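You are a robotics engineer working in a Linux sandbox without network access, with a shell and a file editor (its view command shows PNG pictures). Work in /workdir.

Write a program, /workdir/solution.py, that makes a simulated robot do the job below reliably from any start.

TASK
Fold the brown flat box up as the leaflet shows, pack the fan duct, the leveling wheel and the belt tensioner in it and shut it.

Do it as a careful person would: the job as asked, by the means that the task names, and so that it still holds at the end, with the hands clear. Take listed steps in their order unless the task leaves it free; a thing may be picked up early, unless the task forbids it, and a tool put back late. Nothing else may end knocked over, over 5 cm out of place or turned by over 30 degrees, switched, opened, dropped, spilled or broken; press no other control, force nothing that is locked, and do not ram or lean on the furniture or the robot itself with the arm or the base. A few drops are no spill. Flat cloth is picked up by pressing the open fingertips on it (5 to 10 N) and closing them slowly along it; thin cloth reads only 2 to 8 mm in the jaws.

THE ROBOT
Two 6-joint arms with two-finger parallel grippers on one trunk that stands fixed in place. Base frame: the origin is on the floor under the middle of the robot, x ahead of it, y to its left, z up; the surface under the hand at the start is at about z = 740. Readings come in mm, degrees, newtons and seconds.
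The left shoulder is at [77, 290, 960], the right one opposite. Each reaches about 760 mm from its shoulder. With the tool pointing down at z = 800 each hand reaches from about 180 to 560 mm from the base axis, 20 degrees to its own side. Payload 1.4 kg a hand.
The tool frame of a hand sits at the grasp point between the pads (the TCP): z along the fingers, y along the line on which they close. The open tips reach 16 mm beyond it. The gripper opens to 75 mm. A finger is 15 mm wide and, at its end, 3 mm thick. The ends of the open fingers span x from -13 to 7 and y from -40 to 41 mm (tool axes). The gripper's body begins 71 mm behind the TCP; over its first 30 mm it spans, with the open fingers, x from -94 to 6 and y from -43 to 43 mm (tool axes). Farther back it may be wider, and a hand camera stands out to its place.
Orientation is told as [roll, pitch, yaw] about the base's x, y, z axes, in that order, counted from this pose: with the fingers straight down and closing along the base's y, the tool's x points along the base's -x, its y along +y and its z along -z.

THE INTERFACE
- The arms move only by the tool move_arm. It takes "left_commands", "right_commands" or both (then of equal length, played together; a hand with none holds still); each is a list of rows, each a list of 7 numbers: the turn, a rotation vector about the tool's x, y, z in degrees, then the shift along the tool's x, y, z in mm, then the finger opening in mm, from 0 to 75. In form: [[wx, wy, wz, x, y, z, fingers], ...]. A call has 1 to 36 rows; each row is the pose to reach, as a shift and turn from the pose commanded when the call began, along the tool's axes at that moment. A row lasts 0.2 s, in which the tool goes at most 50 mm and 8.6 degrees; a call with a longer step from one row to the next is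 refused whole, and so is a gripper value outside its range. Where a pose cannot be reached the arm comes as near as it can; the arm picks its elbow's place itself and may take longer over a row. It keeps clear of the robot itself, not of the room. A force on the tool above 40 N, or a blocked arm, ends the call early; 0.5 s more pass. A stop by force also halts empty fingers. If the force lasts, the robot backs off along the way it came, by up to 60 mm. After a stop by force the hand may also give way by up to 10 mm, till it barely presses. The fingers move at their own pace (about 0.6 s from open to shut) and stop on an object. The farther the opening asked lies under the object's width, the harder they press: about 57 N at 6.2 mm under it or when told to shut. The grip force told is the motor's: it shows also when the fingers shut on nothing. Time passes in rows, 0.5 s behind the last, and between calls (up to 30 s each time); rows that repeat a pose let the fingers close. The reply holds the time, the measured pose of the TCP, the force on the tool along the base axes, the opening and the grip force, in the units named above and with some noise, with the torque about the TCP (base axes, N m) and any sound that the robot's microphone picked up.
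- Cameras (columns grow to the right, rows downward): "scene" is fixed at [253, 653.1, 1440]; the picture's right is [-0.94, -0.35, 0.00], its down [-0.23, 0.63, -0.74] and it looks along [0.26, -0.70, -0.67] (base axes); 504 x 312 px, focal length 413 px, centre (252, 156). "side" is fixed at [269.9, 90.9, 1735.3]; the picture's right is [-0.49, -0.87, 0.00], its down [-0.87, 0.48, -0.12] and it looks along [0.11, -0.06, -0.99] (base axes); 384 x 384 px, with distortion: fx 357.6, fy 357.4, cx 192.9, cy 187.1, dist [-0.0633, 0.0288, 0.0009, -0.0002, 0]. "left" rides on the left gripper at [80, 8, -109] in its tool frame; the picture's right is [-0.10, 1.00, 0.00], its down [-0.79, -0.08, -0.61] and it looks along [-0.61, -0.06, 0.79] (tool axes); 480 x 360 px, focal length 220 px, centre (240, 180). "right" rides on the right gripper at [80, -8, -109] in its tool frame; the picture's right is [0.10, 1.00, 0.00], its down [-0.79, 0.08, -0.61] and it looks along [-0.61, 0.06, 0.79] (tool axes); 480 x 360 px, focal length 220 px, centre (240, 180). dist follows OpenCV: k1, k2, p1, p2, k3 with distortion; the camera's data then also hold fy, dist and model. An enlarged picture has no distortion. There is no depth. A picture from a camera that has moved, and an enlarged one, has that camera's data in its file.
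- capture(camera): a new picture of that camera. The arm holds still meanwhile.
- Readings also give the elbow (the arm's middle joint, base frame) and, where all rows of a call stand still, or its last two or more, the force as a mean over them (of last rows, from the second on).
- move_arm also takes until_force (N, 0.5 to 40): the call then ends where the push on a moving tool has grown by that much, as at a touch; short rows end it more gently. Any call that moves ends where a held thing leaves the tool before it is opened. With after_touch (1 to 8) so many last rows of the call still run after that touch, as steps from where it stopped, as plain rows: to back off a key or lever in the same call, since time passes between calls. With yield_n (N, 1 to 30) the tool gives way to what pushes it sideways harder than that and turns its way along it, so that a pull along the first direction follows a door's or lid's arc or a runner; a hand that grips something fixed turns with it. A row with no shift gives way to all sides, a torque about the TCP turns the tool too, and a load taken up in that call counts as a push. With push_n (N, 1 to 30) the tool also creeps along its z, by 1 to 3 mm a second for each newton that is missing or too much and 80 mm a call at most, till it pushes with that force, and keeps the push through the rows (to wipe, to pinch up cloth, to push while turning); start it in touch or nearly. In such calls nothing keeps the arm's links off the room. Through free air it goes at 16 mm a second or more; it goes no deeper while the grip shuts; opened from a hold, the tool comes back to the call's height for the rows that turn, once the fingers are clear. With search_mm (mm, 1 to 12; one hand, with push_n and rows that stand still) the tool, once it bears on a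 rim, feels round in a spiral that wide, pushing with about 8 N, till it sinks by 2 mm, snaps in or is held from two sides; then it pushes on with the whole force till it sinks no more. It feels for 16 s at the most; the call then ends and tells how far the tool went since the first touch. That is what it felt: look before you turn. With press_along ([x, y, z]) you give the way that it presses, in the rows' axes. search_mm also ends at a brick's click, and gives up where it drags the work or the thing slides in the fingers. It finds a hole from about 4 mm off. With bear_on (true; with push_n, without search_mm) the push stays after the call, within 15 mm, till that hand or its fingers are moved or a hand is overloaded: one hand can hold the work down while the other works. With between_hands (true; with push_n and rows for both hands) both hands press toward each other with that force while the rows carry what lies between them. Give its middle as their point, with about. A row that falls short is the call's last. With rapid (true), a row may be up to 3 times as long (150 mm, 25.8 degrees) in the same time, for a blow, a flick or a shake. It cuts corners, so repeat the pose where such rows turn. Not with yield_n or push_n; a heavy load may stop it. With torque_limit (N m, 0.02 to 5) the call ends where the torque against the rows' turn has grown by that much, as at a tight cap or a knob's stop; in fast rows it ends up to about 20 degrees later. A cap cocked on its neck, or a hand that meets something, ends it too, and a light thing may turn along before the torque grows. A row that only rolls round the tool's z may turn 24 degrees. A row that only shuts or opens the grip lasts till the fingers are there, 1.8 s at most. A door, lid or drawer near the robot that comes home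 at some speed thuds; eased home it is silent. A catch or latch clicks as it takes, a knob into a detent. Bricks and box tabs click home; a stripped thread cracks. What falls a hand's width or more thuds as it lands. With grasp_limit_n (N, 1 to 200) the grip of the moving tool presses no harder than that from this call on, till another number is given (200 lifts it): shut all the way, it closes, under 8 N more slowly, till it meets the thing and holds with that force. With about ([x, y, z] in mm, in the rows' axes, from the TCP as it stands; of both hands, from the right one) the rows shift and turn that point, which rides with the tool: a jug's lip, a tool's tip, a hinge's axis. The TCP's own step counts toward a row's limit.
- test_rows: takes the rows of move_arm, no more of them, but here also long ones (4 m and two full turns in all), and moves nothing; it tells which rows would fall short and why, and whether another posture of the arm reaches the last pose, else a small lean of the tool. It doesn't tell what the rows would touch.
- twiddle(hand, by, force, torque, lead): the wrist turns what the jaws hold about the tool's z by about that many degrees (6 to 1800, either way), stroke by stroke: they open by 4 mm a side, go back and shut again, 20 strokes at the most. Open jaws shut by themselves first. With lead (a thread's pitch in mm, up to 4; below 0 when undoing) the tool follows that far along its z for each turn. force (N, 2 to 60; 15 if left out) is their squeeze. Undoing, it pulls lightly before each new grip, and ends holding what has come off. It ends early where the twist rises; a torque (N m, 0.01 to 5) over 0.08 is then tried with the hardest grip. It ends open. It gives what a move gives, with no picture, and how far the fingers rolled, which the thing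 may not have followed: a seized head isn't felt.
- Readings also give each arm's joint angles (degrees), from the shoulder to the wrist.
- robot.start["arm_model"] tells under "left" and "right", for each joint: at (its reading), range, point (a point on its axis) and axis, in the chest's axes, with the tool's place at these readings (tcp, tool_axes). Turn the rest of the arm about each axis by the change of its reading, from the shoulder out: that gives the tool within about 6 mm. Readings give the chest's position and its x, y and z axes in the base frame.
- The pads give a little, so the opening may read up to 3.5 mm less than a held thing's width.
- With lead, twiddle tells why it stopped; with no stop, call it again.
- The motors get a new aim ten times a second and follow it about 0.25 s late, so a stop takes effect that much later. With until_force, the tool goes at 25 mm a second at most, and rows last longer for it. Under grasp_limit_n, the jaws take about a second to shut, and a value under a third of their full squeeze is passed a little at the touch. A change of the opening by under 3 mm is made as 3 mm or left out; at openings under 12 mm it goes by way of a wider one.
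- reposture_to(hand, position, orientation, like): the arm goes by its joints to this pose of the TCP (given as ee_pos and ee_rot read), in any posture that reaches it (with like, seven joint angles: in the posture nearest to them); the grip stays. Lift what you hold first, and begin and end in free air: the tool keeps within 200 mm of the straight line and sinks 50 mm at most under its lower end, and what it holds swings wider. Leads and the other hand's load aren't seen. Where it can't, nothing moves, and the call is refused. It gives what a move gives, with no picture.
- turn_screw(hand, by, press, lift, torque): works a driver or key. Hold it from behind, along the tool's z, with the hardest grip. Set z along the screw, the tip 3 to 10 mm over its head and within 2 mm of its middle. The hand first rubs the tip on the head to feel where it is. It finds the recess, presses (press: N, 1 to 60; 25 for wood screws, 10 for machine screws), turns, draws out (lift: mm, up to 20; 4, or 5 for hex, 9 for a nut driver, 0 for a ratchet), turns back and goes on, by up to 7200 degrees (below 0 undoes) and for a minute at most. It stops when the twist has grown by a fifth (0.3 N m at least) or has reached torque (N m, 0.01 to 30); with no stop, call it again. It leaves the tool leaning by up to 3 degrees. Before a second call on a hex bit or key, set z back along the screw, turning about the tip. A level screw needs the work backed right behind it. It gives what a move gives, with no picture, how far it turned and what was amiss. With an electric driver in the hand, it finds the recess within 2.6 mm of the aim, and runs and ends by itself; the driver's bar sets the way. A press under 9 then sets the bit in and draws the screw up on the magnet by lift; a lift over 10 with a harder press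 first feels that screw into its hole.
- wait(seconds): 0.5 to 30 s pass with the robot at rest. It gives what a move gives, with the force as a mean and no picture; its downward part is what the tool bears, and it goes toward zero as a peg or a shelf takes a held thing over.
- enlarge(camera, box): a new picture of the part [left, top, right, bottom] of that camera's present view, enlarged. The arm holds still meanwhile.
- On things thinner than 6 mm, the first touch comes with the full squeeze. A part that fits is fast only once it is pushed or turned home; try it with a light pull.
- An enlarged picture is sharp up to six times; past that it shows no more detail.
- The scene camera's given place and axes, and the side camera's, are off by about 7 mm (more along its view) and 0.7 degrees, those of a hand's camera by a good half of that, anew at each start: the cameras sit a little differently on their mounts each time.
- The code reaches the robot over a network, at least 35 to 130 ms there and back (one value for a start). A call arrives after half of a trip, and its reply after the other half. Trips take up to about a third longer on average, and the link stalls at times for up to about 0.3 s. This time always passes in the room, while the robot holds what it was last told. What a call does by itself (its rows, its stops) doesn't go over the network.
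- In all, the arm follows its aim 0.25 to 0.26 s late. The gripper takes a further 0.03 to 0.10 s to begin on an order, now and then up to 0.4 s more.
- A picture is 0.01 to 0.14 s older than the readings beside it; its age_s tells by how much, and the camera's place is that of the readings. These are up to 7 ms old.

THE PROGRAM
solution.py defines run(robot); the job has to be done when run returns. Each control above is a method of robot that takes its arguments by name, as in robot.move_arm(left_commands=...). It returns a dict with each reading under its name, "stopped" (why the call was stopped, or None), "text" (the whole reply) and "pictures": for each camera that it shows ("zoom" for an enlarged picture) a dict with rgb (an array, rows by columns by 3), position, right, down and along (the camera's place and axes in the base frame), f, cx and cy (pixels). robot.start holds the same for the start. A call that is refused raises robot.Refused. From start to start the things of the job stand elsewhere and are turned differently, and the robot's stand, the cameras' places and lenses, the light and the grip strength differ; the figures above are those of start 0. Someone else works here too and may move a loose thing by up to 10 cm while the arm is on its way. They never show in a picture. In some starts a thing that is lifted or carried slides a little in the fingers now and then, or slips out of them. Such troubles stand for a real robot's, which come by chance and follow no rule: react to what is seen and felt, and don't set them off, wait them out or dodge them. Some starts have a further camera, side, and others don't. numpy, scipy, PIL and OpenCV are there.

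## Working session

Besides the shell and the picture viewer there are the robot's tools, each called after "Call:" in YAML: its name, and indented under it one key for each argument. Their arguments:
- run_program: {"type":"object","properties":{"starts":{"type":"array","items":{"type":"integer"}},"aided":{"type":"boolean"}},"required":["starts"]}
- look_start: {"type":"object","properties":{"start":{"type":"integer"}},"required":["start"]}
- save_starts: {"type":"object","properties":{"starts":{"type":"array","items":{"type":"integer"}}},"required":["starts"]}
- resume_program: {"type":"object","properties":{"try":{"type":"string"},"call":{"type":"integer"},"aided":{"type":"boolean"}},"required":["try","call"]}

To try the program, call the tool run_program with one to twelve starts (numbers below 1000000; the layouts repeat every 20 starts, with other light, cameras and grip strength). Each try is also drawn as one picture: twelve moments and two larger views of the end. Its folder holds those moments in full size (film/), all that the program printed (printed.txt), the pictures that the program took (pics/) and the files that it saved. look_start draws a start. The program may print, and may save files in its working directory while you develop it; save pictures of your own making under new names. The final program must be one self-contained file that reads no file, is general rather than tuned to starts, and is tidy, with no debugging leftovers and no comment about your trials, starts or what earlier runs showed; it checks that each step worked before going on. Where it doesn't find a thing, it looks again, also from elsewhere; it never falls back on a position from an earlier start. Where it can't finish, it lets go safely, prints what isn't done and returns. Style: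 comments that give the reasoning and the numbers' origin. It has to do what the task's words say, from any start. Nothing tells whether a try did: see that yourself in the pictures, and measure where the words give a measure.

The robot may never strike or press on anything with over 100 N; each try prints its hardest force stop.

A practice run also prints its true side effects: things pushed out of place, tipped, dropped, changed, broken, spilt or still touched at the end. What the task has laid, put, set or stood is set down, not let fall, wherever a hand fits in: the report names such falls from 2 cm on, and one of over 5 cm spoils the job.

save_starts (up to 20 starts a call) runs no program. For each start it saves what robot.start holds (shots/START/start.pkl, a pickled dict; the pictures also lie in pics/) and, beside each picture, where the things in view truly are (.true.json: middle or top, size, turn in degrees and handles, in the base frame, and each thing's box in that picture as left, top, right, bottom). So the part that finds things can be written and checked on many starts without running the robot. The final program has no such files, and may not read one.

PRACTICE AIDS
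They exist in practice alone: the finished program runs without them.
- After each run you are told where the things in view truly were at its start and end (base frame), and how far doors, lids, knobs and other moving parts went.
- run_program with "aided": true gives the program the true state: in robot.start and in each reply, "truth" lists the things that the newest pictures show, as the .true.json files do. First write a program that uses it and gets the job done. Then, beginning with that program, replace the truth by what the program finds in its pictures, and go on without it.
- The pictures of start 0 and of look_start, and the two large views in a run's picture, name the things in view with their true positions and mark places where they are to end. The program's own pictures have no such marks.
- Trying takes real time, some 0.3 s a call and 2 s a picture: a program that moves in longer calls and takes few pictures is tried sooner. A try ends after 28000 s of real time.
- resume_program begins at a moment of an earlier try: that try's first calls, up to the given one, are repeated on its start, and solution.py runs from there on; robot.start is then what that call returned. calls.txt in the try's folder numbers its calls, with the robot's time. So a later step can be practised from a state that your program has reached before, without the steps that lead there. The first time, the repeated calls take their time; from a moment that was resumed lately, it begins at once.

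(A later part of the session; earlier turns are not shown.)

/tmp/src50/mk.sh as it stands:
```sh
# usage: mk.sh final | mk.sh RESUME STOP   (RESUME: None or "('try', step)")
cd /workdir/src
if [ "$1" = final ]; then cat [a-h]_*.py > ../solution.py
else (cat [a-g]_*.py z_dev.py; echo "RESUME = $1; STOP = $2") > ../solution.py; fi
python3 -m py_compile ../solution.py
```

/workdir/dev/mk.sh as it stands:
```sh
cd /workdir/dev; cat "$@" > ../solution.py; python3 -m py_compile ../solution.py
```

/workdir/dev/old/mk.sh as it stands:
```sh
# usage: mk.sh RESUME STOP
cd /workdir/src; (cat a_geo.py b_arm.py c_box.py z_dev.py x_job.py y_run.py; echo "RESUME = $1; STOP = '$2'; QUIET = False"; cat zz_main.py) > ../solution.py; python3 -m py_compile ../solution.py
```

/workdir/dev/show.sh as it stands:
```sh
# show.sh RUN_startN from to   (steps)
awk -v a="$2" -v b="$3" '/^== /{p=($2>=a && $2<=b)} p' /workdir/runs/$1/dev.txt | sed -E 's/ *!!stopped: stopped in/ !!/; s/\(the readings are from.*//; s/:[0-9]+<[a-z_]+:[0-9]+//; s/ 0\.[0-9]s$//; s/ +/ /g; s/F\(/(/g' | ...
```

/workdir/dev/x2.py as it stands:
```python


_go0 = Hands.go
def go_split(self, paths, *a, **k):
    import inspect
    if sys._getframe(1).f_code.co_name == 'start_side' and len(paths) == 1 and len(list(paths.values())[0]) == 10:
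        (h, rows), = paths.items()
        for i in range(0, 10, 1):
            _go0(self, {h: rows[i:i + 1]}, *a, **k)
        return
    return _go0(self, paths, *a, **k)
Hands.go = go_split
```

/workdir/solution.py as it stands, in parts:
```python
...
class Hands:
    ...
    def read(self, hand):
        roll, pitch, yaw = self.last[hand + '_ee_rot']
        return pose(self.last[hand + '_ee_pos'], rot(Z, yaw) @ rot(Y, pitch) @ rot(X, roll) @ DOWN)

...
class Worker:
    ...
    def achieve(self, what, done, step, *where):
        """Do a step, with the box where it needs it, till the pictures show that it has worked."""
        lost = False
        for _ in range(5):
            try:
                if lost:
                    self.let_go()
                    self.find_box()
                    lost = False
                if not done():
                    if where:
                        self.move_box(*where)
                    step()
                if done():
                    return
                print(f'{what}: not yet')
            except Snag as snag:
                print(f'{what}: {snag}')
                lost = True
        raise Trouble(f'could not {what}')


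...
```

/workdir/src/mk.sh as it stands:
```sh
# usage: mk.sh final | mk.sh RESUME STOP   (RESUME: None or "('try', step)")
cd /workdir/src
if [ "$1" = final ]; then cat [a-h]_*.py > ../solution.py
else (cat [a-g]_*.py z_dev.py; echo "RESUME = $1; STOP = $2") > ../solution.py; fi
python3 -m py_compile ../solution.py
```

Call:
run_program:
  starts: [15,31,42,49,53,58,56,40]
  aided: true

```text
start 15: the program ran to its end; ended at 131 s after 78 calls; force stops 0; side effects: none; picture: runs/063_start15/film.png
truly, at the start (base frame, mm): brown flat box middle [318.0, 114.0, 741.0], turned -86.0 degrees; fan duct middle [337.0, -98.0, 753.0], turned -105.0 degrees; brown flat box inside top [320.0, 114.0, 743.0], turned -86.0 degrees; leveling wheel middle [412.0, -127.0, 753.0], turned -111.0 degrees; belt tensioner middle [487.0, -155.0, 753.0], turned -119.0 degrees; brown flat box left side middle [311.0, 216.0, 741.0], turned to 0.0 degrees (shut 90.0, open 0.0); brown flat box back wall middle [406.0, 120.0, 741.0], turned to -0.0 degrees (shut 90.0, open 0.0); brown flat box left back ear middle [399.0, 222.0, 741.0], turned to 0.0 degrees (shut 90.0, open 0.0); spares tray middle [412.0, -127.0, 744.0], turned -111.0 degrees; brown flat box right side middle [325.0, 11.0, 741.0], turned to 0.0 degrees (shut 90.0, open 0.0); brown flat box front wall middle [230.0, 108.0, 741.0], turned to -0.0 degrees (shut 90.0, open 0.0); brown flat box lid middle [489.0, 125.0, 741.0], turned to -0.0 degrees (shut 90.0, open 0.0); brown flat box left front ear middle [221.0, 210.0, 741.0], turned to -0.0 degrees (shut 90.0, open 0.0); brown flat box right front ear middle [235.0, 5.0, 741.0], turned to -0.0 degrees (shut 90.0, open 0.0); brown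 flat box left lid wing middle [486.0, 218.0, 741.0], turned to 0.0 degrees (shut 90.0, open 0.0); brown flat box right back ear middle [413.0, 17.0, 741.0], turned to 0.0 degrees (shut 90.0, open 0.0)
truly, at the end (base frame, mm): brown flat box middle [319.0, 139.0, 741.0], turned -87.0 degrees; fan duct middle [337.0, -98.0, 753.0], turned -105.0 degrees; brown flat box inside top [321.0, 139.0, 743.0], turned -87.0 degrees; leveling wheel middle [412.0, -127.0, 753.0], turned -111.0 degrees; belt tensioner middle [487.0, -155.0, 753.0], turned -119.0 degrees; spares tray middle [412.0, -127.0, 744.0], turned -111.0 degrees; brown flat box left side middle [315.0, 238.0, 754.0], turned to 34.9 degrees (shut 90.0, open 0.0); brown flat box right side middle [325.0, 36.0, 744.0], turned to 5.4 degrees (shut 90.0, open 0.0); brown flat box left front ear middle [224.0, 234.0, 754.0], turned to -0.1 degrees (shut 90.0, open 0.0); brown flat box right front ear middle [234.0, 32.0, 744.0], turned to 0.5 degrees (shut 90.0, open 0.0); brown flat box right back ear middle [412.0, 41.0, 744.0], turned to 0.7 degrees (shut 90.0, open 0.0); brown flat box left back ear middle [402.0, 243.0, 753.0], turned to -1.2 degrees (shut 90.0, open 0.0); brown flat box right lid wing middle [498.0, 55.0, 742.0], turned to 1.3 degrees (shut 90.0, open 0.0); brown flat box left lid wing middle [489.0, 241.0, 742.0], turned to 0.0 degrees (shut 90.0, open 0.0); brown flat box front wall middle [231.0, 135.0, 742.0], turned to 1.1 degrees (shut 90.0, open 0.0); brown flat box wall top middle [206.0, 134.0, 742.0], turned to -1.1 degrees (shut 90.0, open 0.0)
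truly, parts that move: brown flat box left side turns from 90 (shut) to 0 (open) degrees: 0 at the start, 0 to 51.3 on the way, 34.9 at the end; brown flat box back wall turns from 90 (shut) to 0 (open) degrees: -0 at the start, -0 to 0.5 on the way, 0.1 at the end; brown flat box left back ear turns from 90 (shut) to 0 (open) degrees: 0 at the start, -1.2 to 0.7 on the way, -1.2 at the end; brown flat box right side turns from 90 (shut) to 0 (open) degrees: 0 at the start, 0 to 5.4 on the way, 5.4 at the end; brown flat box front wall turns from 90 (shut) to 0 (open) degrees: -0 at the start, -0 to 1.2 on the way, 1.1 at the end; brown flat box lid turns from 90 (shut) to 0 (open) degrees: -0 at the start, -0.4 to -0 on the way, -0.1 at the end; brown flat box left front ear turns from 90 (shut) to 0 (open) degrees: -0 at the start, -0.1 to 0.4 on the way, -0.1 at the end; brown flat box right front ear turns from 90 (shut) to 0 (open) degrees: -0 at the start, -0 to 0.5 on the way, 0.5 at the end
start the right side: not yet
start the right side: not yet
start the right side: not yet
start the right side: not yet
start the right side: not yet
Not done: could not start the right side.

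start 31: the program ran to its end; ended at 119 s after 72 calls; force stops 0; side effects: none; picture: runs/063_start31/film.png
truly, at the start (base frame, mm): brown flat box middle [392.0, 201.0, 741.0], turned -86.0 degrees; fan duct middle [371.0, -8.0, 753.0], turned -80.0 degrees; brown flat box inside top [393.0, 201.0, 743.0], turned -86.0 degrees; leveling wheel middle [450.0, -3.0, 753.0], turned -86.0 degrees; belt tensioner middle [530.0, 3.0, 753.0], turned -94.0 degrees; folded green t-shirt middle [330.0, -528.0, 750.0], turned -1.0 degrees; brown flat box front wall middle [303.0, 195.0, 741.0], turned to -0.0 degrees (shut 90.0, open 0.0); brown flat box wall top middle [279.0, 193.0, 741.0], turned to -0.0 degrees (shut 90.0, open 0.0); brown flat box left front ear middle [295.0, 298.0, 741.0], turned to -0.0 degrees (shut 90.0, open 0.0); brown flat box inner wall middle [254.0, 192.0, 741.0], turned to 0.0 degrees (shut 90.0, open 0.0); brown flat box left side middle [385.0, 304.0, 741.0], turned to 0.0 degrees (shut 90.0, open 0.0); brown flat box right front ear middle [308.0, 92.0, 741.0], turned to -0.0 degrees (shut 90.0, open 0.0); brown flat box right side middle [398.0, 98.0, 741.0], turned to 0.0 degrees (shut 90.0, open 0.0); brown flat box back wall middle [480.0, 206.0, 741.0], turned to -0.0 degrees (shut 90.0, open 0.0); brown flat box left back ear middle [472.0, 309.0, 741.0], turned to 0.0 degrees (shut 90.0, open 0.0); brown flat box right back ear middle [486.0, 104.0, 741.0], turned to 0.0 degrees (shut 90.0, open 0.0)
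truly, at the end (base frame, mm): brown flat box middle [329.0, 220.0, 741.0], turned -88.0 degrees; fan duct middle [371.0, -8.0, 753.0], turned -80.0 degrees; brown flat box inside top [331.0, 220.0, 743.0], turned -88.0 degrees; leveling wheel middle [450.0, -3.0, 753.0], turned -86.0 degrees; belt tensioner middle [530.0, 3.0, 753.0], turned -94.0 degrees; brown flat box left side middle [327.0, 305.0, 763.0], turned to 79.9 degrees (shut 90.0, open 0.0); brown flat box left front ear middle [237.0, 303.0, 763.0], turned to -0.5 degrees (shut 90.0, open 0.0); brown flat box left back ear middle [415.0, 308.0, 763.0], turned to -0.7 degrees (shut 90.0, open 0.0); spares tray middle [450.0, -3.0, 744.0], turned -86.0 degrees; brown flat box front wall middle [241.0, 217.0, 742.0], turned to 0.0 degrees (shut 90.0, open 0.0); brown flat box wall top middle [216.0, 217.0, 742.0], turned to -0.0 degrees (shut 90.0, open 0.0); brown flat box inner wall middle [192.0, 216.0, 742.0], turned to -0.0 degrees (shut 90.0, open 0.0); brown flat box left lid wing middle [501.0, 318.0, 747.0], turned to 1.4 degrees (shut 90.0, open 0.0); brown flat box back wall middle [418.0, 222.0, 743.0], turned to 2.8 degrees (shut 90.0, open 0.0); brown flat box right side middle [332.0, 135.0, 763.0], turned to 81.8 degrees (shut 90.0, open 0.0); brown flat box right front ear middle [242.0, 132.0, 763.0], turned to -0.8 degrees (shut 90.0, open 0.0)
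truly, parts that move: brown flat box front wall turns from 90 (shut) to 0 (open) degrees: -0 at the start, -0 to 2.8 on the way, 0 at the end; brown flat box wall top turns from 90 (shut) to 0 (open) degrees: -0 at the start, -0 to -0 on the way, -0 at the end; brown flat box left front ear turns from 90 (shut) to 0 (open) degrees: -0 at the start, -8.6 to 1 on the way, -0.5 at the end; brown flat box inner wall turns from 90 (shut) to 0 (open) degrees: 0 at the start, 0 to 0 on the way, -0 at the end; brown flat box left side turns from 90 (shut) to 0 (open) degrees: 0 at the start, -0.1 to 138.5 on the way, 79.9 at the end; brown flat box right front ear turns from 90 (shut) to 0 (open) degrees: -0 at the start, -13.2 to 0.5 on the way, -0.8 at the end; brown flat box right side turns from 90 (shut) to 0 (open) degrees: 0 at the start, 0 to 140.7 on the way, 81.8 at the end; brown flat box back wall turns from 90 (shut) to 0 (open) degrees: -0 at the start, -0 to 19.1 on the way, 2.8 at the end

start 42: the program ran to its end; ended at 114 s after 70 calls; force stops 0; side effects: none; picture: runs/063_start42/film.png
truly, at the start (base frame, mm): brown flat box middle [417.0, 220.0, 741.0], turned -79.0 degrees; fan duct middle [458.0, -69.0, 753.0], turned -61.0 degrees; brown flat box inside top [419.0, 220.0, 743.0], turned -79.0 degrees; leveling wheel middle [532.0, -38.0, 753.0], turned -67.0 degrees; belt tensioner middle [605.0, -7.0, 753.0], turned -75.0 degrees; folded green t-shirt middle [381.0, -528.0, 750.0], turned -1.0 degrees; brown flat box front wall middle [330.0, 203.0, 741.0], turned to -0.0 degrees (shut 90.0, open 0.0); brown flat box wall top middle [306.0, 198.0, 741.0], turned to -0.0 degrees (shut 90.0, open 0.0); brown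 flat box inner wall middle [282.0, 193.0, 741.0], turned to 0.0 degrees (shut 90.0, open 0.0); brown flat box left front ear middle [308.0, 303.0, 741.0], turned to -0.0 degrees (shut 90.0, open 0.0); brown flat box left side middle [397.0, 321.0, 741.0], turned to 0.0 degrees (shut 90.0, open 0.0); brown flat box right front ear middle [349.0, 101.0, 741.0], turned to -0.0 degrees (shut 90.0, open 0.0); brown flat box right side middle [437.0, 119.0, 741.0], turned to 0.0 degrees (shut 90.0, open 0.0); brown flat box back wall middle [504.0, 237.0, 741.0], turned to -0.0 degrees (shut 90.0, open 0.0); brown flat box left back ear middle [483.0, 338.0, 741.0], turned to 0.0 degrees (shut 90.0, open 0.0); brown flat box right back ear middle [523.0, 136.0, 741.0], turned to 0.0 degrees (shut 90.0, open 0.0)
truly, at the end (base frame, mm): brown flat box middle [324.0, 162.0, 741.0], turned -85.0 degrees; fan duct middle [458.0, -69.0, 753.0], turned -61.0 degrees; brown flat box inside top [326.0, 163.0, 743.0], turned -85.0 degrees; leveling wheel middle [532.0, -38.0, 753.0], turned -67.0 degrees; belt tensioner middle [605.0, -7.0, 753.0], turned -75.0 degrees; brown flat box left side middle [317.0, 247.0, 763.0], turned to 80.5 degrees (shut 90.0, open 0.0); brown flat box left front ear middle [227.0, 240.0, 763.0], turned to -0.6 degrees (shut 90.0, open 0.0); brown flat box left back ear middle [404.0, 255.0, 763.0], turned to -0.8 degrees (shut 90.0, open 0.0); brown flat box right side middle [331.0, 79.0, 763.0], turned to 83.0 degrees (shut 90.0, open 0.0); brown flat box right front ear middle [242.0, 68.0, 762.0], turned to -6.3 degrees (shut 90.0, open 0.0); spares tray middle [532.0, -38.0, 744.0], turned -67.0 degrees; brown flat box right back ear middle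 [419.0, 84.0, 762.0], turned to -6.2 degrees (shut 90.0, open 0.0); brown flat box left lid wing middle [489.0, 270.0, 747.0], turned to 1.4 degrees (shut 90.0, open 0.0); brown flat box front wall middle [236.0, 155.0, 742.0], turned to 0.0 degrees (shut 90.0, open 0.0); brown flat box back wall middle [412.0, 170.0, 743.0], turned to 2.8 degrees (shut 90.0, open 0.0); brown flat box wall top middle [211.0, 153.0, 742.0], turned to -0.0 degrees (shut 90.0, open 0.0)
truly, parts that move: brown flat box front wall turns from 90 (shut) to 0 (open) degrees: -0 at the start, -0 to 7.6 on the way, 0 at the end; brown flat box wall top turns from 90 (shut) to 0 (open) degrees: -0 at the start, -0 to -0 on the way, -0 at the end; brown flat box inner wall turns from 90 (shut) to 0 (open) degrees: 0 at the start, 0 to 0 on the way, -0 at the end; brown flat box left front ear turns from 90 (shut) to 0 (open) degrees: -0 at the start, -12 to 0.7 on the way, -0.6 at the end; brown flat box left side turns from 90 (shut) to 0 (open) degrees: 0 at the start, 0 to 140.1 on the way, 80.5 at the end; brown flat box right front ear turns from 90 (shut) to 0 (open) degrees: -0 at the start, -19.1 to 0.5 on the way, -6.3 at the end; brown flat box right side turns from 90 (shut) to 0 (open) degrees: 0 at the start, 0 to 142.9 on the way, 83 at the end; brown flat box back wall turns from 90 (shut) to 0 (open) degrees: -0 at the start, -0 to 19.4 on the way, 2.8 at the end

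start 49: the program ran to its end; ended at 90 s after 58 calls; force stops 0; side effects: none; picture: runs/063_start49/film.png
truly, at the start (base frame, mm): brown flat box middle [392.0, 67.0, 741.0], turned -76.0 degrees; fan duct middle [386.0, -228.0, 753.0], turned -60.0 degrees; brown flat box inside top [394.0, 67.0, 743.0], turned -76.0 degrees; leveling wheel middle [459.0, -196.0, 753.0], turned -66.0 degrees; belt tensioner middle [532.0, -163.0, 753.0], turned -74.0 degrees; brown flat box front wall middle [306.0, 46.0, 741.0], turned to -0.0 degrees (shut 90.0, open 0.0); brown flat box wall top middle [282.0, 40.0, 741.0], turned to -0.0 degrees (shut 90.0, open 0.0); brown flat box left front ear middle [280.0, 146.0, 741.0], turned to -0.0 degrees (shut 90.0, open 0.0); brown flat box inner wall middle [258.0, 35.0, 741.0], turned to 0.0 degrees (shut 90.0, open 0.0); brown flat box left side middle [368.0, 167.0, 741.0], turned to 0.0 degrees (shut 90.0, open 0.0); brown flat box right front ear middle [328.0, -54.0, 741.0], turned to -0.0 degrees (shut 90.0, open 0.0); brown flat box right side middle [416.0, -33.0, 741.0], turned to 0.0 degrees (shut 90.0, open 0.0); brown flat box back wall middle [478.0, 88.0, 741.0], turned to -0.0 degrees (shut 90.0, open 0.0); brown flat box left back ear middle [453.0, 187.0, 741.0], turned to 0.0 degrees (shut 90.0, open 0.0); brown flat box right back ear middle [501.0, -13.0, 741.0], turned to 0.0 degrees (shut 90.0, open 0.0); brown flat box lid middle [558.0, 107.0, 741.0], turned to -0.0 degrees (shut 90.0, open 0.0)
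truly, at the end (base frame, mm): brown flat box middle [331.0, 116.0, 741.0], turned -86.0 degrees; fan duct middle [386.0, -228.0, 753.0], turned -60.0 degrees; brown flat box inside top [333.0, 116.0, 743.0], turned -86.0 degrees; leveling wheel middle [459.0, -196.0, 753.0], turned -66.0 degrees; belt tensioner middle [532.0, -163.0, 753.0], turned -74.0 degrees; spares tray middle [459.0, -196.0, 744.0], turned -66.0 degrees; brown flat box right side middle [337.0, 32.0, 763.0], turned to 82.2 degrees (shut 90.0, open 0.0); brown flat box right front ear middle [247.0, 25.0, 763.0], turned to -1.6 degrees (shut 90.0, open 0.0); brown flat box right back ear middle [425.0, 38.0, 763.0], turned to -1.7 degrees (shut 90.0, open 0.0); brown flat box left side middle [325.0, 201.0, 763.0], turned to 79.5 degrees (shut 90.0, open 0.0); brown flat box left front ear middle [235.0, 195.0, 763.0], turned to -0.7 degrees (shut 90.0, open 0.0); brown flat box left back ear middle [413.0, 208.0, 762.0], turned to -1.0 degrees (shut 90.0, open 0.0); brown flat box right lid wing middle [512.0, 36.0, 743.0], turned to 1.4 degrees (shut 90.0, open 0.0); brown flat box front wall middle [243.0, 110.0, 742.0], turned to 0.3 degrees (shut 90.0, open 0.0); brown flat box wall top middle [218.0, 108.0, 742.0], turned to -0.0 degrees (shut 90.0, open 0.0); brown flat box back wall middle [419.0, 122.0, 742.0], turned to 0.8 degrees (shut 90.0, open 0.0)
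truly, parts that move: brown flat box front wall turns from 90 (shut) to 0 (open) degrees: -0 at the start, -0 to 7.5 on the way, 0.3 at the end; brown flat box wall top turns from 90 (shut) to 0 (open) degrees: -0 at the start, -0 to -0 on the way, -0 at the end; brown flat box left front ear turns from 90 (shut) to 0 (open) degrees: -0 at the start, -8.1 to 1.1 on the way, -0.7 at the end; brown flat box inner wall turns from 90 (shut) to 0 (open) degrees: 0 at the start, 0 to 0 on the way, -0 at the end; brown flat box left side turns from 90 (shut) to 0 (open) degrees: 0 at the start, -0.1 to 138.3 on the way, 79.5 at the end; brown flat box right front ear turns from 90 (shut) to 0 (open) degrees: -0 at the start, -15.2 to 0.3 on the way, -1.6 at the end; brown flat box right side turns from 90 (shut) to 0 (open) degrees: 0 at the start, 0 to 141.6 on the way, 82.2 at the end; brown flat box back wall turns from 90 (shut) to 0 (open) degrees: -0 at the start, -0 to 15.8 on the way, 0.8 at the end

start 53: the program ran to its end; ended at 115 s after 67 calls; force stops 0; side effects: none; picture: runs/063_start53/film.png
truly, at the start (base frame, mm): brown flat box middle [328.0, 144.0, 741.0], turned -58.0 degrees; fan duct middle [364.0, -107.0, 753.0], turned -103.0 degrees; brown flat box inside top [329.0, 145.0, 743.0], turned -58.0 degrees; leveling wheel middle [440.0, -133.0, 753.0], turned -109.0 degrees; belt tensioner middle [515.0, -159.0, 753.0], turned -117.0 degrees; brown flat box front wall middle [253.0, 97.0, 741.0], turned to -0.0 degrees (shut 90.0, open 0.0); brown flat box wall top middle [232.0, 84.0, 741.0], turned to -0.0 degrees (shut 90.0, open 0.0); brown flat box right side middle [383.0, 57.0, 741.0], turned to 0.0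 degrees (shut 90.0, open 0.0); brown flat box back wall middle [403.0, 191.0, 741.0], turned to -0.0 degrees (shut 90.0, open 0.0); brown flat box inner wall middle [211.0, 71.0, 741.0], turned to 0.0 degrees (shut 90.0, open 0.0); brown flat box left side middle [273.0, 232.0, 741.0], turned to 0.0 degrees (shut 90.0, open 0.0); brown flat box right front ear middle [306.0, 9.0, 741.0], turned to -0.0 degrees (shut 90.0, open 0.0); brown flat box left front ear middle [197.0, 184.0, 741.0], turned to -0.0 degrees (shut 90.0, open 0.0); brown flat box right back ear middle [457.0, 104.0, 741.0], turned to 0.0 degrees (shut 90.0, open 0.0); brown flat box left back ear middle [347.0, 278.0, 741.0], turned to 0.0 degrees (shut 90.0, open 0.0); spares tray middle [440.0, -133.0, 744.0], turned -109.0 degrees
truly, at the end (base frame, mm): brown flat box middle [324.0, 124.0, 741.0], turned -86.0 degrees; fan duct middle [364.0, -107.0, 753.0], turned -103.0 degrees; brown flat box inside top [326.0, 125.0, 743.0], turned -86.0 degrees; leveling wheel middle [440.0, -133.0, 753.0], turned -109.0 degrees; belt tensioner middle [515.0, -159.0, 753.0], turned -117.0 degrees; spares tray middle [440.0, -133.0, 744.0], turned -109.0 degrees; brown flat box right side middle [331.0, 40.0, 763.0], turned to 81.7 degrees (shut 90.0, open 0.0); brown flat box right front ear middle [241.0, 33.0, 763.0], turned to -0.6 degrees (shut 90.0, open 0.0); brown flat box right back ear middle [418.0, 46.0, 763.0], turned to -1.0 degrees (shut 90.0, open 0.0); brown flat box left side middle [318.0, 209.0, 763.0], turned to 81.0 degrees (shut 90.0, open 0.0); brown flat box left front ear middle [228.0, 202.0, 763.0], turned to -0.5 degrees (shut 90.0, open 0.0); brown flat box left back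 ear middle [405.0, 216.0, 763.0], turned to -0.9 degrees (shut 90.0, open 0.0); brown flat box right lid wing middle [505.0, 45.0, 746.0], turned to 1.3 degrees (shut 90.0, open 0.0); brown flat box left lid wing middle [490.0, 230.0, 747.0], turned to 1.4 degrees (shut 90.0, open 0.0); brown flat box front wall middle [236.0, 118.0, 742.0], turned to 0.0 degrees (shut 90.0, open 0.0); brown flat box wall top middle [211.0, 116.0, 742.0], turned to -0.0 degrees (shut 90.0, open 0.0)
truly, parts that move: brown flat box front wall turns from 90 (shut) to 0 (open) degrees: -0 at the start, -0 to 2.7 on the way, 0 at the end; brown flat box wall top turns from 90 (shut) to 0 (open) degrees: -0 at the start, -0 to -0 on the way, -0 at the end; brown flat box right side turns from 90 (shut) to 0 (open) degrees: 0 at the start, 0 to 140.5 on the way, 81.7 at the end; brown flat box back wall turns from 90 (shut) to 0 (open) degrees: -0 at the start, -0 to 18.9 on the way, 2.8 at the end; brown flat box inner wall turns from 90 (shut) to 0 (open) degrees: 0 at the start, 0 to 0 on the way, -0 at the end; brown flat box left side turns from 90 (shut) to 0 (open) degrees: 0 at the start, -0.1 to 140.7 on the way, 81 at the end; brown flat box right front ear turns from 90 (shut) to 0 (open) degrees: -0 at the start, -12.8 to 0.3 on the way, -0.6 at the end; brown flat box left front ear turns from 90 (shut) to 0 (open) degrees: -0 at the start, -13.2 to 0.4 on the way, -0.5 at the end

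start 58: the program ran to its end; ended at 115 s after 70 calls; force stops 0; side effects: none; picture: runs/063_start58/film.png
truly, at the start (base frame, mm): brown flat box middle [362.0, 222.0, 741.0], turned -115.0 degrees; fan duct middle [385.0, -33.0, 753.0], turned -85.0 degrees; brown flat box inside top [364.0, 221.0, 743.0], turned -115.0 degrees; leveling wheel middle [465.0, -34.0, 753.0], turned -91.0 degrees; belt tensioner middle [545.0, -35.0, 753.0], turned -99.0 degrees; folded green t-shirt middle [330.0, -528.0, 750.0], turned -1.0 degrees; brown flat box back wall middle [442.0, 185.0, 741.0], turned to -0.0 degrees (shut 90.0, open 0.0); brown flat box left side middle [406.0, 316.0, 741.0], turned to 0.0 degrees (shut 90.0, open 0.0); brown flat box front wall middle [282.0, 259.0, 741.0], turned to -0.0 degrees (shut 90.0, open 0.0); brown flat box right side middle [319.0, 129.0, 741.0], turned to 0.0 degrees (shut 90.0, open 0.0); brown flat box left back ear middle [485.0, 278.0, 741.0], turned to 0.0 degrees (shut 90.0, open 0.0); brown flat box wall top middle [260.0, 270.0, 741.0], turned to -0.0 degrees (shut 90.0, open 0.0); brown flat box left front ear middle [324.0, 354.0, 741.0], turned to -0.0 degrees (shut 90.0, open 0.0); brown flat box right back ear middle [398.0, 92.0, 741.0], turned to 0.0 degrees (shut 90.0, open 0.0); brown flat box inner wall middle [237.0, 280.0, 741.0], turned to 0.0 degrees (shut 90.0, open 0.0); brown flat box right front ear middle [237.0, 167.0, 741.0], turned to -0.0 degrees (shut 90.0, open 0.0)
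truly, at the end (base frame, mm): brown flat box middle [330.0, 194.0, 741.0], turned -95.0 degrees; fan duct middle [385.0, -33.0, 753.0], turned -85.0 degrees; brown flat box inside top [332.0, 194.0, 743.0], turned -95.0 degrees; leveling wheel middle [465.0, -34.0, 753.0], turned -91.0 degrees; belt tensioner middle [545.0, -35.0, 753.0], turned -99.0 degrees; brown flat box left front ear middle [248.0, 288.0, 763.0], turned to -0.9 degrees (shut 90.0, open 0.0); brown flat box left side middle [338.0, 279.0, 763.0], turned to 79.2 degrees (shut 90.0, open 0.0); spares tray middle [465.0, -34.0, 744.0], turned -91.0 degrees; brown flat box left back ear middle [425.0, 272.0, 762.0], turned to -0.8 degrees (shut 90.0, open 0.0); brown flat box front wall middle [242.0, 202.0, 742.0], turned to 0.1 degrees (shut 90.0, open 0.0); brown flat box wall top middle [217.0, 204.0, 742.0], turned to -0.0 degrees (shut 90.0, open 0.0); brown flat box inner wall middle [193.0, 206.0, 742.0], turned to -0.0 degrees (shut 90.0, open 0.0); brown flat box right side middle [323.0, 110.0, 763.0], turned to 83.1 degrees (shut 90.0, open 0.0); brown flat box right back ear middle [409.0, 100.0, 762.0], turned to -6.1 degrees (shut 90.0, open 0.0); brown flat box left lid wing middle [511.0, 271.0, 747.0], turned to 1.4 degrees (shut 90.0, open 0.0); brown flat box back wall middle [418.0, 186.0, 743.0], turned to 2.8 degrees (shut 90.0, open 0.0)
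truly, parts that move: brown flat box back wall turns from 90 (shut) to 0 (open) degrees: -0 at the start, -0 to 19.3 on the way, 2.8 at the end; brown flat box left side turns from 90 (shut) to 0 (open) degrees: 0 at the start, 0 to 137.6 on the way, 79.2 at the end; brown flat box front wall turns from 90 (shut) to 0 (open) degrees: -0 at the start, -0 to 7.5 on the way, 0.1 at the end; brown flat box right side turns from 90 (shut) to 0 (open) degrees: 0 at the start, 0 to 142.9 on the way, 83.1 at the end; brown flat box left back ear turns from 90 (shut) to 0 (open) degrees: 0 at the start, -6.6 to 0.8 on the way, -0.8 at the end; brown flat box wall top turns from 90 (shut) to 0 (open) degrees: -0 at the start, -0 to -0 on the way, -0 at the end; brown flat box left front ear turns from 90 (shut) to 0 (open) degrees: -0 at the start, -6.6 to 0.3 on the way, -0.9 at the end; brown flat box right back ear turns from 90 (shut) to 0 (open) degrees: 0 at the start, -19.1 to 0.9 on the way, -6.1 at the end

start 56: the program ran to its end; ended at 125 s after 73 calls; force stops 0; side effects: none; picture: runs/063_start56/film.png
truly, at the start (base frame, mm): brown flat box middle [377.0, 181.0, 741.0], turned -79.0 degrees; fan duct middle [374.0, -80.0, 753.0], turned -69.0 degrees; brown flat box inside top [378.0, 181.0, 743.0], turned -79.0 degrees; leveling wheel middle [451.0, -59.0, 753.0], turned -75.0 degrees; belt tensioner middle [529.0, -39.0, 753.0], turned -83.0 degrees; brown flat box front wall middle [290.0, 163.0, 741.0], turned to -0.0 degrees (shut 90.0, open 0.0); brown flat box left side middle [356.0, 282.0, 741.0], turned to 0.0 degrees (shut 90.0, open 0.0); brown flat box wall top middle [266.0, 159.0, 741.0], turned to -0.0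 degrees (shut 90.0, open 0.0); brown flat box left front ear middle [268.0, 264.0, 741.0], turned to -0.0 degrees (shut 90.0, open 0.0); brown flat box inner wall middle [241.0, 154.0, 741.0], turned to 0.0 degrees (shut 90.0, open 0.0); brown flat box back wall middle [463.0, 198.0, 741.0], turned to -0.0 degrees (shut 90.0, open 0.0); brown flat box right side middle [397.0, 79.0, 741.0], turned to 0.0 degrees (shut 90.0, open 0.0); brown flat box left back ear middle [442.0, 299.0, 741.0], turned to 0.0 degrees (shut 90.0, open 0.0); brown flat box right front ear middle [308.0, 62.0, 741.0], turned to -0.0 degrees (shut 90.0, open 0.0); brown flat box right back ear middle [483.0, 97.0, 741.0], turned to 0.0 degrees (shut 90.0, open 0.0); folded green t-shirt middle [330.0, -578.0, 750.0], turned -1.0 degrees
truly, at the end (base frame, mm): brown flat box middle [322.0, 147.0, 741.0], turned -85.0 degrees; fan duct middle [374.0, -80.0, 753.0], turned -69.0 degrees; brown flat box inside top [324.0, 147.0, 743.0], turned -85.0 degrees; leveling wheel middle [451.0, -59.0, 753.0], turned -75.0 degrees; belt tensioner middle [529.0, -39.0, 753.0], turned -83.0 degrees; spares tray middle [451.0, -59.0, 744.0], turned -75.0 degrees; brown flat box left side middle [315.0, 232.0, 763.0], turned to 80.1 degrees (shut 90.0, open 0.0); brown flat box left front ear middle [225.0, 224.0, 763.0], turned to -0.8 degrees (shut 90.0, open 0.0); brown flat box right side middle [329.0, 62.0, 763.0], turned to 80.9 degrees (shut 90.0, open 0.0); brown flat box left back ear middle [403.0, 239.0, 763.0], turned to -0.8 degrees (shut 90.0, open 0.0); brown flat box right front ear middle [239.0, 54.0, 763.0], turned to -0.6 degrees (shut 90.0, open 0.0); brown flat box right back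 ear middle [417.0, 69.0, 763.0], turned to -0.9 degrees (shut 90.0, open 0.0); brown flat box left lid wing middle [488.0, 254.0, 747.0], turned to 1.4 degrees (shut 90.0, open 0.0); brown flat box right lid wing middle [503.0, 69.0, 746.0], turned to 1.3 degrees (shut 90.0, open 0.0); brown flat box front wall middle [234.0, 139.0, 742.0], turned to 0.0 degrees (shut 90.0, open 0.0); brown flat box back wall middle [410.0, 154.0, 743.0], turned to 2.8 degrees (shut 90.0, open 0.0)
truly, parts that move: brown flat box front wall turns from 90 (shut) to 0 (open) degrees: -0 at the start, -0 to 2.7 on the way, 0 at the end; brown flat box left side turns from 90 (shut) to 0 (open) degrees: 0 at the start, -0.1 to 139.1 on the way, 80.1 at the end; brown flat box wall top turns from 90 (shut) to 0 (open) degrees: -0 at the start, -0 to 0.7 on the way, 0.6 at the end; brown flat box left front ear turns from 90 (shut) to 0 (open) degrees: -0 at the start, -9.8 to 0.6 on the way, -0.8 at the end; brown flat box inner wall turns from 90 (shut) to 0 (open) degrees: 0 at the start, 0 to 0.4 on the way, 0.4 at the end; brown flat box back wall turns from 90 (shut) to 0 (open) degrees: -0 at the start, -0 to 18.9 on the way, 2.8 at the end; brown flat box right side turns from 90 (shut) to 0 (open) degrees: 0 at the start, 0 to 139.5 on the way, 80.9 at the end; brown flat box left back ear turns from 90 (shut) to 0 (open) degrees: 0 at the start, -9.8 to 1.2 on the way, -0.8 at the end

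start 40: the program ran to its end; ended at 106 s after 67 calls; force stops 0; side effects: none; picture: runs/063_start40/film.png
truly, at the start (base frame, mm): brown flat box middle [347.0, 92.0, 741.0], turned -83.0 degrees; fan duct middle [334.0, -163.0, 753.0], turned -74.0 degrees; brown flat box inside top [349.0, 92.0, 743.0], turned -83.0 degrees; leveling wheel middle [412.0, -148.0, 753.0], turned -80.0 degrees; belt tensioner middle [491.0, -134.0, 753.0], turned -88.0 degrees; brown flat box left side middle [335.0, 195.0, 741.0], turned to 0.0 degrees (shut 90.0, open 0.0); brown flat box front wall middle [260.0, 82.0, 741.0], turned to -0.0 degrees (shut 90.0, open 0.0); brown flat box left front ear middle [245.0, 184.0, 741.0], turned to -0.0 degrees (shut 90.0, open 0.0); brown flat box wall top middle [235.0, 79.0, 741.0], turned to -0.0 degrees (shut 90.0, open 0.0); spares tray middle [412.0, -148.0, 744.0], turned -80.0 degrees; brown flat box right front ear middle [270.0, -21.0, 741.0], turned to -0.0 degrees (shut 90.0, open 0.0); brown flat box inner wall middle [211.0, 76.0, 741.0], turned to 0.0 degrees (shut 90.0, open 0.0); brown flat box right side middle [360.0, -10.0, 741.0], turned to 0.0 degrees (shut 90.0, open 0.0); brown flat box back wall middle [435.0, 103.0, 741.0], turned to -0.0 degrees (shut 90.0, open 0.0); brown flat box left back ear middle [422.0, 205.0, 741.0], turned to 0.0 degrees (shut 90.0, open 0.0); brown flat box right back ear middle [447.0, 1.0, 741.0], turned to 0.0 degrees (shut 90.0, open 0.0)
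truly, at the end (base frame, mm): brown flat box middle [323.0, 116.0, 741.0], turned -88.0 degrees; fan duct middle [334.0, -163.0, 753.0], turned -74.0 degrees; brown flat box inside top [325.0, 116.0, 743.0], turned -88.0 degrees; leveling wheel middle [412.0, -148.0, 753.0], turned -80.0 degrees; belt tensioner middle [491.0, -134.0, 753.0], turned -88.0 degrees; spares tray middle [412.0, -148.0, 744.0], turned -80.0 degrees; brown flat box right side middle [327.0, 31.0, 763.0], turned to 80.7 degrees (shut 90.0, open 0.0); brown flat box right front ear middle [236.0, 27.0, 763.0], turned to -0.6 degrees (shut 90.0, open 0.0); brown flat box right back ear middle [414.0, 35.0, 763.0], turned to -1.1 degrees (shut 90.0, open 0.0); brown flat box left side middle [319.0, 201.0, 763.0], turned to 80.1 degrees (shut 90.0, open 0.0); brown flat box left front ear middle [229.0, 198.0, 763.0], turned to -0.7 degrees (shut 90.0, open 0.0); brown flat box left back ear middle [407.0, 205.0, 762.0], turned to -1.1 degrees (shut 90.0, open 0.0); brown flat box right lid wing middle [501.0, 31.0, 747.0], turned to 1.3 degrees (shut 90.0, open 0.0); brown flat box left lid wing middle [493.0, 216.0, 747.0], turned to 1.4 degrees (shut 90.0, open 0.0); brown flat box front wall middle [235.0, 113.0, 742.0], turned to 0.0 degrees (shut 90.0, open 0.0); brown flat box back wall middle [411.0, 120.0, 743.0], turned to 3.0 degrees (shut 90.0, open 0.0)
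truly, parts that move: brown flat box left side turns from 90 (shut) to 0 (open) degrees: 0 at the start, -0.1 to 139.1 on the way, 80.1 at the end; brown flat box front wall turns from 90 (shut) to 0 (open) degrees: -0 at the start, -0 to 2.7 on the way, 0 at the end; brown flat box left front ear turns from 90 (shut) to 0 (open) degrees: -0 at the start, -9.9 to 0.7 on the way, -0.7 at the end; brown flat box wall top turns from 90 (shut) to 0 (open) degrees: -0 at the start, -0 to -0 on the way, -0 at the end; brown flat box right front ear turns from 90 (shut) to 0 (open) degrees: -0 at the start, -10.3 to 0.3 on the way, -0.6 at the end; brown flat box inner wall turns from 90 (shut) to 0 (open) degrees: 0 at the start, 0 to 0 on the way, -0 at the end; brown flat box right side turns from 90 (shut) to 0 (open) degrees: 0 at the start, 0 to 139.3 on the way, 80.7 at the end; brown flat box back wall turns from 90 (shut) to 0 (open) degrees: -0 at the start, -0 to 19 on the way, 3 at the end
```

```bash
cd /workdir; sh dev/show.sh 063_start15 0 1 200 | sed -n '9,34p' | cut -c1-150; for r in 31 42 49 53 58 56 40; do echo $r; sh dev/show.sh 063_start$r 0 1 200 | grep -E "start_side:11(55|56|57)|LOOK.*(LS|RS)|PRINT" | cut -c1-140; done
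```

```text
 19 20 travel L(0 116 74) g50 (-2 1 0) R(1 -98 71) g0 (2 2 -2) 
 21 LOOK rl [sc 260 n 284 sh 0.92 su 0] at(325 142 2) err(6 3 -1)
 22 25 start_side:1159 L(1 114 6) g50 (0 -1 6) R(-3 -102 -2) g0 (1 1 23) 
 23 26 start_side:1160 L(1 97 7) g51 (2 12 6) R(-2 -99 -1) g0 (1 -4 24) 
 24 31 start_side:1161 L(5 -21 168) g50 (-2 1 -1) | box(319 138 3 2) LS 8
 25 34 start_side:1162 R(-2 -99 -1) g0 (0 -4 24) 
 26 37 start_side:1163 L(-1 114 58) g50 (0 -1 -1) 
 27 39 start_side:1164 L(-1 115 74) g50 (1 -1 -0) R(-1 -97 69) g0 (-1 -1 -1) | box(319 138 3 0) RS 3
 29 LOOK lr [sc 251 n 274 sh 0.93 su 5] at(325 142 2) err(6 4 -1) LS 8/8 RS 4/3 RW 3/1
PRINT start the right side: not yet
 30 40 travel L(-1 115 75) g50 (1 0 -1) R(-1 -96 69) g0 (0 -0 0) 
 32 LOOK rl [sc 251 n 275 sh 0.92 su 0] at(325 142 2) err(6 4 -1)
 33 45 start_side:1159 L(2 114 6) g50 (0 0 7) R(-3 -100 -2) g0 (0 -0 24) | box(319 138 3 2)
 34 46 start_side:1160 L(1 92 7) g51 (0 12 4) R(-2 -98 -1) g0 (0 -4 24) | box(319 138 3 0) LS 14 RS 0
 35 51 start_side:1161 L(4 -21 168) g50 (-2 1 -1) | box(319 138 3 1) LS 31
 36 55 start_side:1162 R(-2 -98 -1) g0 (0 -3 24) 
 37 57 start_side:1163 L(-0 114 59) g50 (1 -1 0) 
 38 59 start_side:1164 L(-1 115 73) g50 (0 -1 -1) R(-1 -96 67) g0 (1 1 -2) | box(319 138 3 0) RS 4
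 40 LOOK lr [sc 237 n 270 sh 0.90 su 11] at(325 141 2) err(6 3 -1) LS 30/31 RS 5/4 RW 3/1
PRINT start the right side: not yet
 41 62 travel L(-1 140 71) g0 (-1 -1 1) R(-0 -95 68) g0 (0 -1 -0) 
 43 LOOK rl [sc 226 n 257 sh 0.90 su 1] at(325 141 2) err(6 3 -1)
 44 66 start_side:1159 L(2 139 7) g0 (0 1 1) R(-1 -99 -1) g0 (-2 -1 24) | box(319 138 3 2)
 45 68 start_side:1160 L(-1 98 12) g0 (1 4 0) R(-2 -96 -1) g0 (-1 -4 24) | box(319 138 3 0) LS 51 RS 0
 46 72 start_side:1161 L(-4 11 155) g0 (-1 -0 -1) | box(319 138 3 2) LS 33
 47 76 start_side:1162 R(-2 -96 -1) g0 (-0 -3 24) 
31
 32 LOOK lr [sc 246 n 272 sh 0.92 su 3] at(326 222 2) err(-3 2 0) LS 2/5 RS 17/19 RW 5/7
 43 LOOK lr [sc 217 n 251 sh 0.88 su 4] at(326 221 2) err(-4 1 -0) LS 17/20 LW 9/7 RS 22/25
42
 30 LOOK lr [sc 235 n 265 sh 0.90 su 4] at(328 169 6) err(2 4 1) LS 10/13 RS 16/18 RW 3/1
 41 LOOK lr [sc 191 n 234 sh 0.85 su 4] at(327 167 5) err(3 5 0) LS 17/20 LW 10/2 RS 20/23
49
 29 LOOK lr [sc 240 n 266 sh 0.92 su 11] at(333 115 5) err(2 -1 1) LS 25/30 RS 15/17 RW 3/2
53
 27 LOOK lr [sc 233 n 261 sh 0.91 su 2] at(326 127 4) err(-0 2 0) LS -0/4 RS 17/19 RW 3/2
 38 LOOK lr [sc 208 n 242 sh 0.88 su 4] at(324 126 4) err(-1 2 -0) LS 17/20 LW 9/2 RS 22/25
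58
 30 LOOK lr [sc 265 n 287 sh 0.93 su 2] at(332 197 -6) err(0 1 0) LS 7/9 RS 13/14 RW 2/1
 41 LOOK lr [sc 204 n 248 sh 0.85 su 4] at(330 194 -5) err(-0 -0 -0) LS 16/20 LW 9/2 RS 17/20
56
 33 LOOK lr [sc 241 n 268 sh 0.91 su 3] at(324 150 5) err(1 2 -0) LS -3/1 RS 18/20 RW 5/0
 44 LOOK lr [sc 203 n 242 sh 0.86 su 4] at(323 148 4) err(0 1 -1) LS 16/20 LW 9/2 RS 23/25
40
 27 LOOK lr [sc 240 n 263 sh 0.92 su 2] at(324 119 3) err(-0 2 -0) LS 1/4 RS 17/19 RW 3/1
 38 LOOK lr [sc 207 n 240 sh 0.88 su 4] at(323 117 2) err(-0 1 0) LS 17/20 LW 10/2 RS 22/25
```

```bash
cd /workdir && sh dev/show.sh 063_start15 0 1 200 | sed -n '35,70p' | cut -c1-150; for r in 31 49 58; do echo $r; sh dev/show.sh 063_start$r 0 1 200 | grep -E "start_side:11(59|60|61)|PRINT" | cut -c1-140; done; ls runs/063_start15/film
```

```text
 48 78 start_side:1163 L(1 141 56) g0 (-1 -0 2) 
 49 81 start_side:1164 L(-0 140 69) g0 (0 -0 -1) R(-1 -96 68) g0 (-1 -2 -2) | box(319 138 3 0) RS 4
 51 LOOK lr [sc 229 n 258 sh 0.91 su 3] at(325 141 2) err(6 3 -1) LS 32/33 RS 5/4 RW 2/1
PRINT start the right side: not yet
 52 82 travel L(-0 140 68) g0 (1 0 -1) R(-1 -97 67) g0 (1 1 -1) 
 54 LOOK rl [sc 227 n 258 sh 0.90 su 0] at(325 142 2) err(6 4 -1)
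 55 86 start_side:1159 L(1 138 8) g0 (0 -0 2) R(-2 -102 -2) g0 (-1 0 24) | box(319 138 3 3)
 56 88 start_side:1160 L(-1 98 12) g0 (2 2 -1) R(-2 -98 -1) g0 (1 -5 25) | box(319 138 3 2) LS 47 RS 2
 57 92 start_side:1161 L(-3 10 157) g0 (3 2 -1) | LS 34
 58 96 start_side:1162 R(-2 -98 -1) g0 (1 -4 24) | box(319 139 3 2)
 59 99 start_side:1163 L(-0 141 56) g0 (1 -1 0) 
 60 101 start_side:1164 L(-1 140 68) g0 (0 -0 -0) R(-1 -97 69) g0 (1 1 -1) | box(319 139 3 0) RS 5
 62 LOOK lr [sc 224 n 256 sh 0.90 su 3] at(325 142 2) err(6 3 -1) LS 33/34 RS 5/5 RW 1/1
PRINT start the right side: not yet
 63 102 travel L(-1 140 68) g0 (0 -0 -0) R(-0 -98 69) g0 (5 3 -1) 
 65 LOOK rl [sc 223 n 255 sh 0.90 su 0] at(325 142 2) err(6 3 -1)
 66 106 start_side:1159 L(2 138 8) g0 (-0 0 1) R(-3 -101 -3) g0 (-1 -2 25) | box(319 138 3 3) RS 3
 67 108 start_side:1160 L(-1 96 14) g0 (0 2 -1) R(-1 -98 -1) g0 (1 -4 24) | LS 49
 68 112 start_side:1161 L(-3 9 156) g0 (-1 1 -0) | box(319 139 3 2) LS 35
 69 116 start_side:1162 R(-1 -98 -1) g0 (-0 -4 24) 
 70 119 start_side:1163 L(2 139 54) g0 (-1 -1 -1) 
 71 121 start_side:1164 L(0 139 69) g0 (-1 -0 0) R(-1 -97 68) g0 (-2 0 -3) | box(319 139 3 0) RS 5
 73 LOOK lr [sc 220 n 253 sh 0.89 su 3] at(325 143 2) err(6 3 -1) LS 34/35 RS 6/5 RW 1/1
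PRINT start the right side: not yet
PRINT Not done: could not start the right side.
 74 123 let_go:901 L(1 175 108) g20 (-1 -2 -0) 
 75 124 let_go:901 R(-1 -123 114) g20 (1 0 -1) 
 76 126 travel L(-19 290 218) g75 (4 1 1) 
 77 128 travel R(-6 -317 193) g75 (6 3 1) 
 78 131 
END {'LS': 35, 'BW': 0, 'LBE': -1, 'RS': 5, 'FW': 1, 'LID': 0, 'LFE': 0, 'RFE': 0, 'LW': 0, 'RBE': 1, 'WT': -1, 'IW': -1, 'RW': 1}
31
 25 32 start_side:1159 L(1 114 6) g50 (0 -0 5) R(-5 -100 -2) g0 (0 -1 25) 
 26 34 start_side:1160 L(0 95 7) g50 (-0 11 4) R(-4 -97 0) g0 (-3 -7 24) 
 27 38 start_side:1161 L(2 15 167) g50 (0 9 6) | box(332 193 1 49) RS 49 LS 17 BW 16 FW 3 RW 7
 36 53 start_side:1159 L(1 99 1) g0 (-1 -1 23) R(-1 -138 8) g0 (-1 -1 0) | box(330 221 2 2) LS 2
 37 55 start_side:1160 L(0 97 1) g0 (2 6 22) R(0 -107 9) g0 (-2 -6 1) | box(330 221 2 0) LS 0 RS 37
 38 60 start_side:1161 R(-2 -24 151) g0 (-6 -8 -2) | box(329 251 1 52) LS 51 RS 34 BW 19 LW 7
49
 22 27 start_side:1159 L(2 114 6) g50 (-1 -0 6) R(1 -99 0) g0 (-0 -2 25) 
 23 28 start_side:1160 L(2 96 7) g51 (-2 12 4) R(-0 -97 1) g0 (-2 -4 24) 
 24 33 start_side:1161 L(0 14 168) g51 (-1 9 5) | box(334 89 4 48) RS 48 LS 21 BW 16 FW 6 RW 7
58
 23 29 start_side:1159 L(1 115 6) g50 (-0 -1 5) R(-5 -103 -4) g0 (-3 -5 28) 
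 24 31 start_side:1160 L(1 96 7) g51 (1 11 5) R(-4 -98 -1) g0 (-2 -7 25) 
 25 36 start_side:1161 L(2 15 167) g51 (-3 7 4) | box(329 168 -6 48) RS 48 LS 21 BW 16 FW 5 RW 7
 34 50 start_side:1159 L(-0 99 1) g0 (-0 -1 22) R(0 -137 8) g0 (1 -1 2) | box(332 196 -6 5) LS 5
 35 52 start_side:1160 L(0 98 1) g0 (2 5 22) R(0 -111 4) g0 (-0 -7 2) | box(332 196 -6 0) LS 0 RS 29
 36 57 start_side:1161 R(-3 -24 152) g0 (-4 -10 -1) | box(334 227 -7 52) LS 52 BW 19 LW 7
00_0s.png
01_13s.png
02_25s.png
03_31s.png
04_45s.png
05_57s.png
06_72s.png
07_86s.png
08_99s.png
09_106s.png
10_119s.png
11_131s.png
```

```bash
cd /workdir && sh src/mk.sh "('063_start15', 0)" 0 && cat dev/x2.py >> solution.py && sed -i 's/for _ in range(5):\n            try/XX/' solution.py && python3 - <<'E'
t=open('/workdir/solution.py').read()
t=t.replace("""        lost = False
        for _ in range(5):""","""        lost = False
        for _ in range(3):""")
open('/workdir/solution.py','w').write(t)
E
grep -n "== 0" runs/063_start15/dev.txt
```

```text
10:== 0 start the right side (call 8)
```

Call:
resume_program:
  try: "063_start15"
  call: 8
  aided: true

```text
start 15: the program ran to its end; ended at 107 s after 75 calls; force stops 0; side effects: none; picture: runs/064_start15/film.png
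truly, at the start (base frame, mm): brown flat box middle [318.0, 114.0, 741.0], turned -86.0 degrees; fan duct middle [337.0, -98.0, 753.0], turned -105.0 degrees; brown flat box inside top [320.0, 114.0, 743.0], turned -86.0 degrees; leveling wheel middle [412.0, -127.0, 753.0], turned -111.0 degrees; belt tensioner middle [487.0, -155.0, 753.0], turned -119.0 degrees; brown flat box left side middle [311.0, 216.0, 741.0], turned to 0.0 degrees (shut 90.0, open 0.0); brown flat box back wall middle [406.0, 120.0, 741.0], turned to -0.0 degrees (shut 90.0, open 0.0); brown flat box left back ear middle [399.0, 222.0, 741.0], turned to 0.0 degrees (shut 90.0, open 0.0); spares tray middle [412.0, -127.0, 744.0], turned -111.0 degrees; brown flat box right side middle [325.0, 11.0, 741.0], turned to 0.0 degrees (shut 90.0, open 0.0); brown flat box front wall middle [230.0, 108.0, 741.0], turned to -0.0 degrees (shut 90.0, open 0.0); brown flat box lid middle [489.0, 125.0, 741.0], turned to -0.0 degrees (shut 90.0, open 0.0); brown flat box left front ear middle [221.0, 210.0, 741.0], turned to -0.0 degrees (shut 90.0, open 0.0); brown flat box right front ear middle [235.0, 5.0, 741.0], turned to -0.0 degrees (shut 90.0, open 0.0); brown flat box left lid wing middle [486.0, 218.0, 741.0], turned to 0.0 degrees (shut 90.0, open 0.0); brown flat box right back ear middle [413.0, 17.0, 741.0], turned to 0.0 degrees (shut 90.0, open 0.0)
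truly, at the end (base frame, mm): brown flat box middle [320.0, 139.0, 741.0], turned -87.0 degrees; fan duct middle [337.0, -98.0, 753.0], turned -105.0 degrees; brown flat box inside top [322.0, 139.0, 743.0], turned -87.0 degrees; leveling wheel middle [412.0, -127.0, 753.0], turned -111.0 degrees; belt tensioner middle [487.0, -155.0, 753.0], turned -119.0 degrees; spares tray middle [412.0, -127.0, 744.0], turned -111.0 degrees; brown flat box left side middle [316.0, 238.0, 754.0], turned to 33.7 degrees (shut 90.0, open 0.0); brown flat box right side middle [325.0, 36.0, 744.0], turned to 6.2 degrees (shut 90.0, open 0.0); brown flat box left front ear middle [225.0, 234.0, 754.0], turned to 0.4 degrees (shut 90.0, open 0.0); brown flat box right front ear middle [234.0, 32.0, 744.0], turned to 0.5 degrees (shut 90.0, open 0.0); brown flat box right back ear middle [412.0, 40.0, 744.0], turned to 0.8 degrees (shut 90.0, open 0.0); brown flat box left back ear middle [403.0, 242.0, 753.0], turned to -1.1 degrees (shut 90.0, open 0.0); brown flat box right lid wing middle [498.0, 53.0, 742.0], turned to 1.5 degrees (shut 90.0, open 0.0); brown flat box left lid wing middle [490.0, 239.0, 742.0], turned to 0.0 degrees (shut 90.0, open 0.0); brown flat box front wall middle [232.0, 135.0, 742.0], turned to 1.0 degrees (shut 90.0, open 0.0); brown flat box wall top middle [207.0, 134.0, 742.0], turned to -1.0 degrees (shut 90.0, open 0.0)
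truly, parts that move: brown flat box left side turns from 90 (shut) to 0 (open) degrees: 0 at the start, 0 to 62.9 on the way, 33.7 at the end; brown flat box back wall turns from 90 (shut) to 0 (open) degrees: -0 at the start, -0 to 6.2 on the way, 0 at the end; brown flat box left back ear turns from 90 (shut) to 0 (open) degrees: 0 at the start, -1.1 to 0.5 on the way, -1.1 at the end; brown flat box right side turns from 90 (shut) to 0 (open) degrees: 0 at the start, 0 to 22.9 on the way, 6.2 at the end; brown flat box front wall turns from 90 (shut) to 0 (open) degrees: -0 at the start, -0 to 1.8 on the way, 1 at the end; brown flat box lid turns from 90 (shut) to 0 (open) degrees: -0 at the start, -0.2 to 0.2 on the way, -0 at the end; brown flat box left front ear turns from 90 (shut) to 0 (open) degrees: -0 at the start, -0 to 0.6 on the way, 0.4 at the end; brown flat box right front ear turns from 90 (shut) to 0 (open) degrees: -0 at the start, -0 to 0.5 on the way, 0.5 at the end
start the right side: not yet
start the right side: not yet
start the right side: not yet
Not done: could not start the right side.
```

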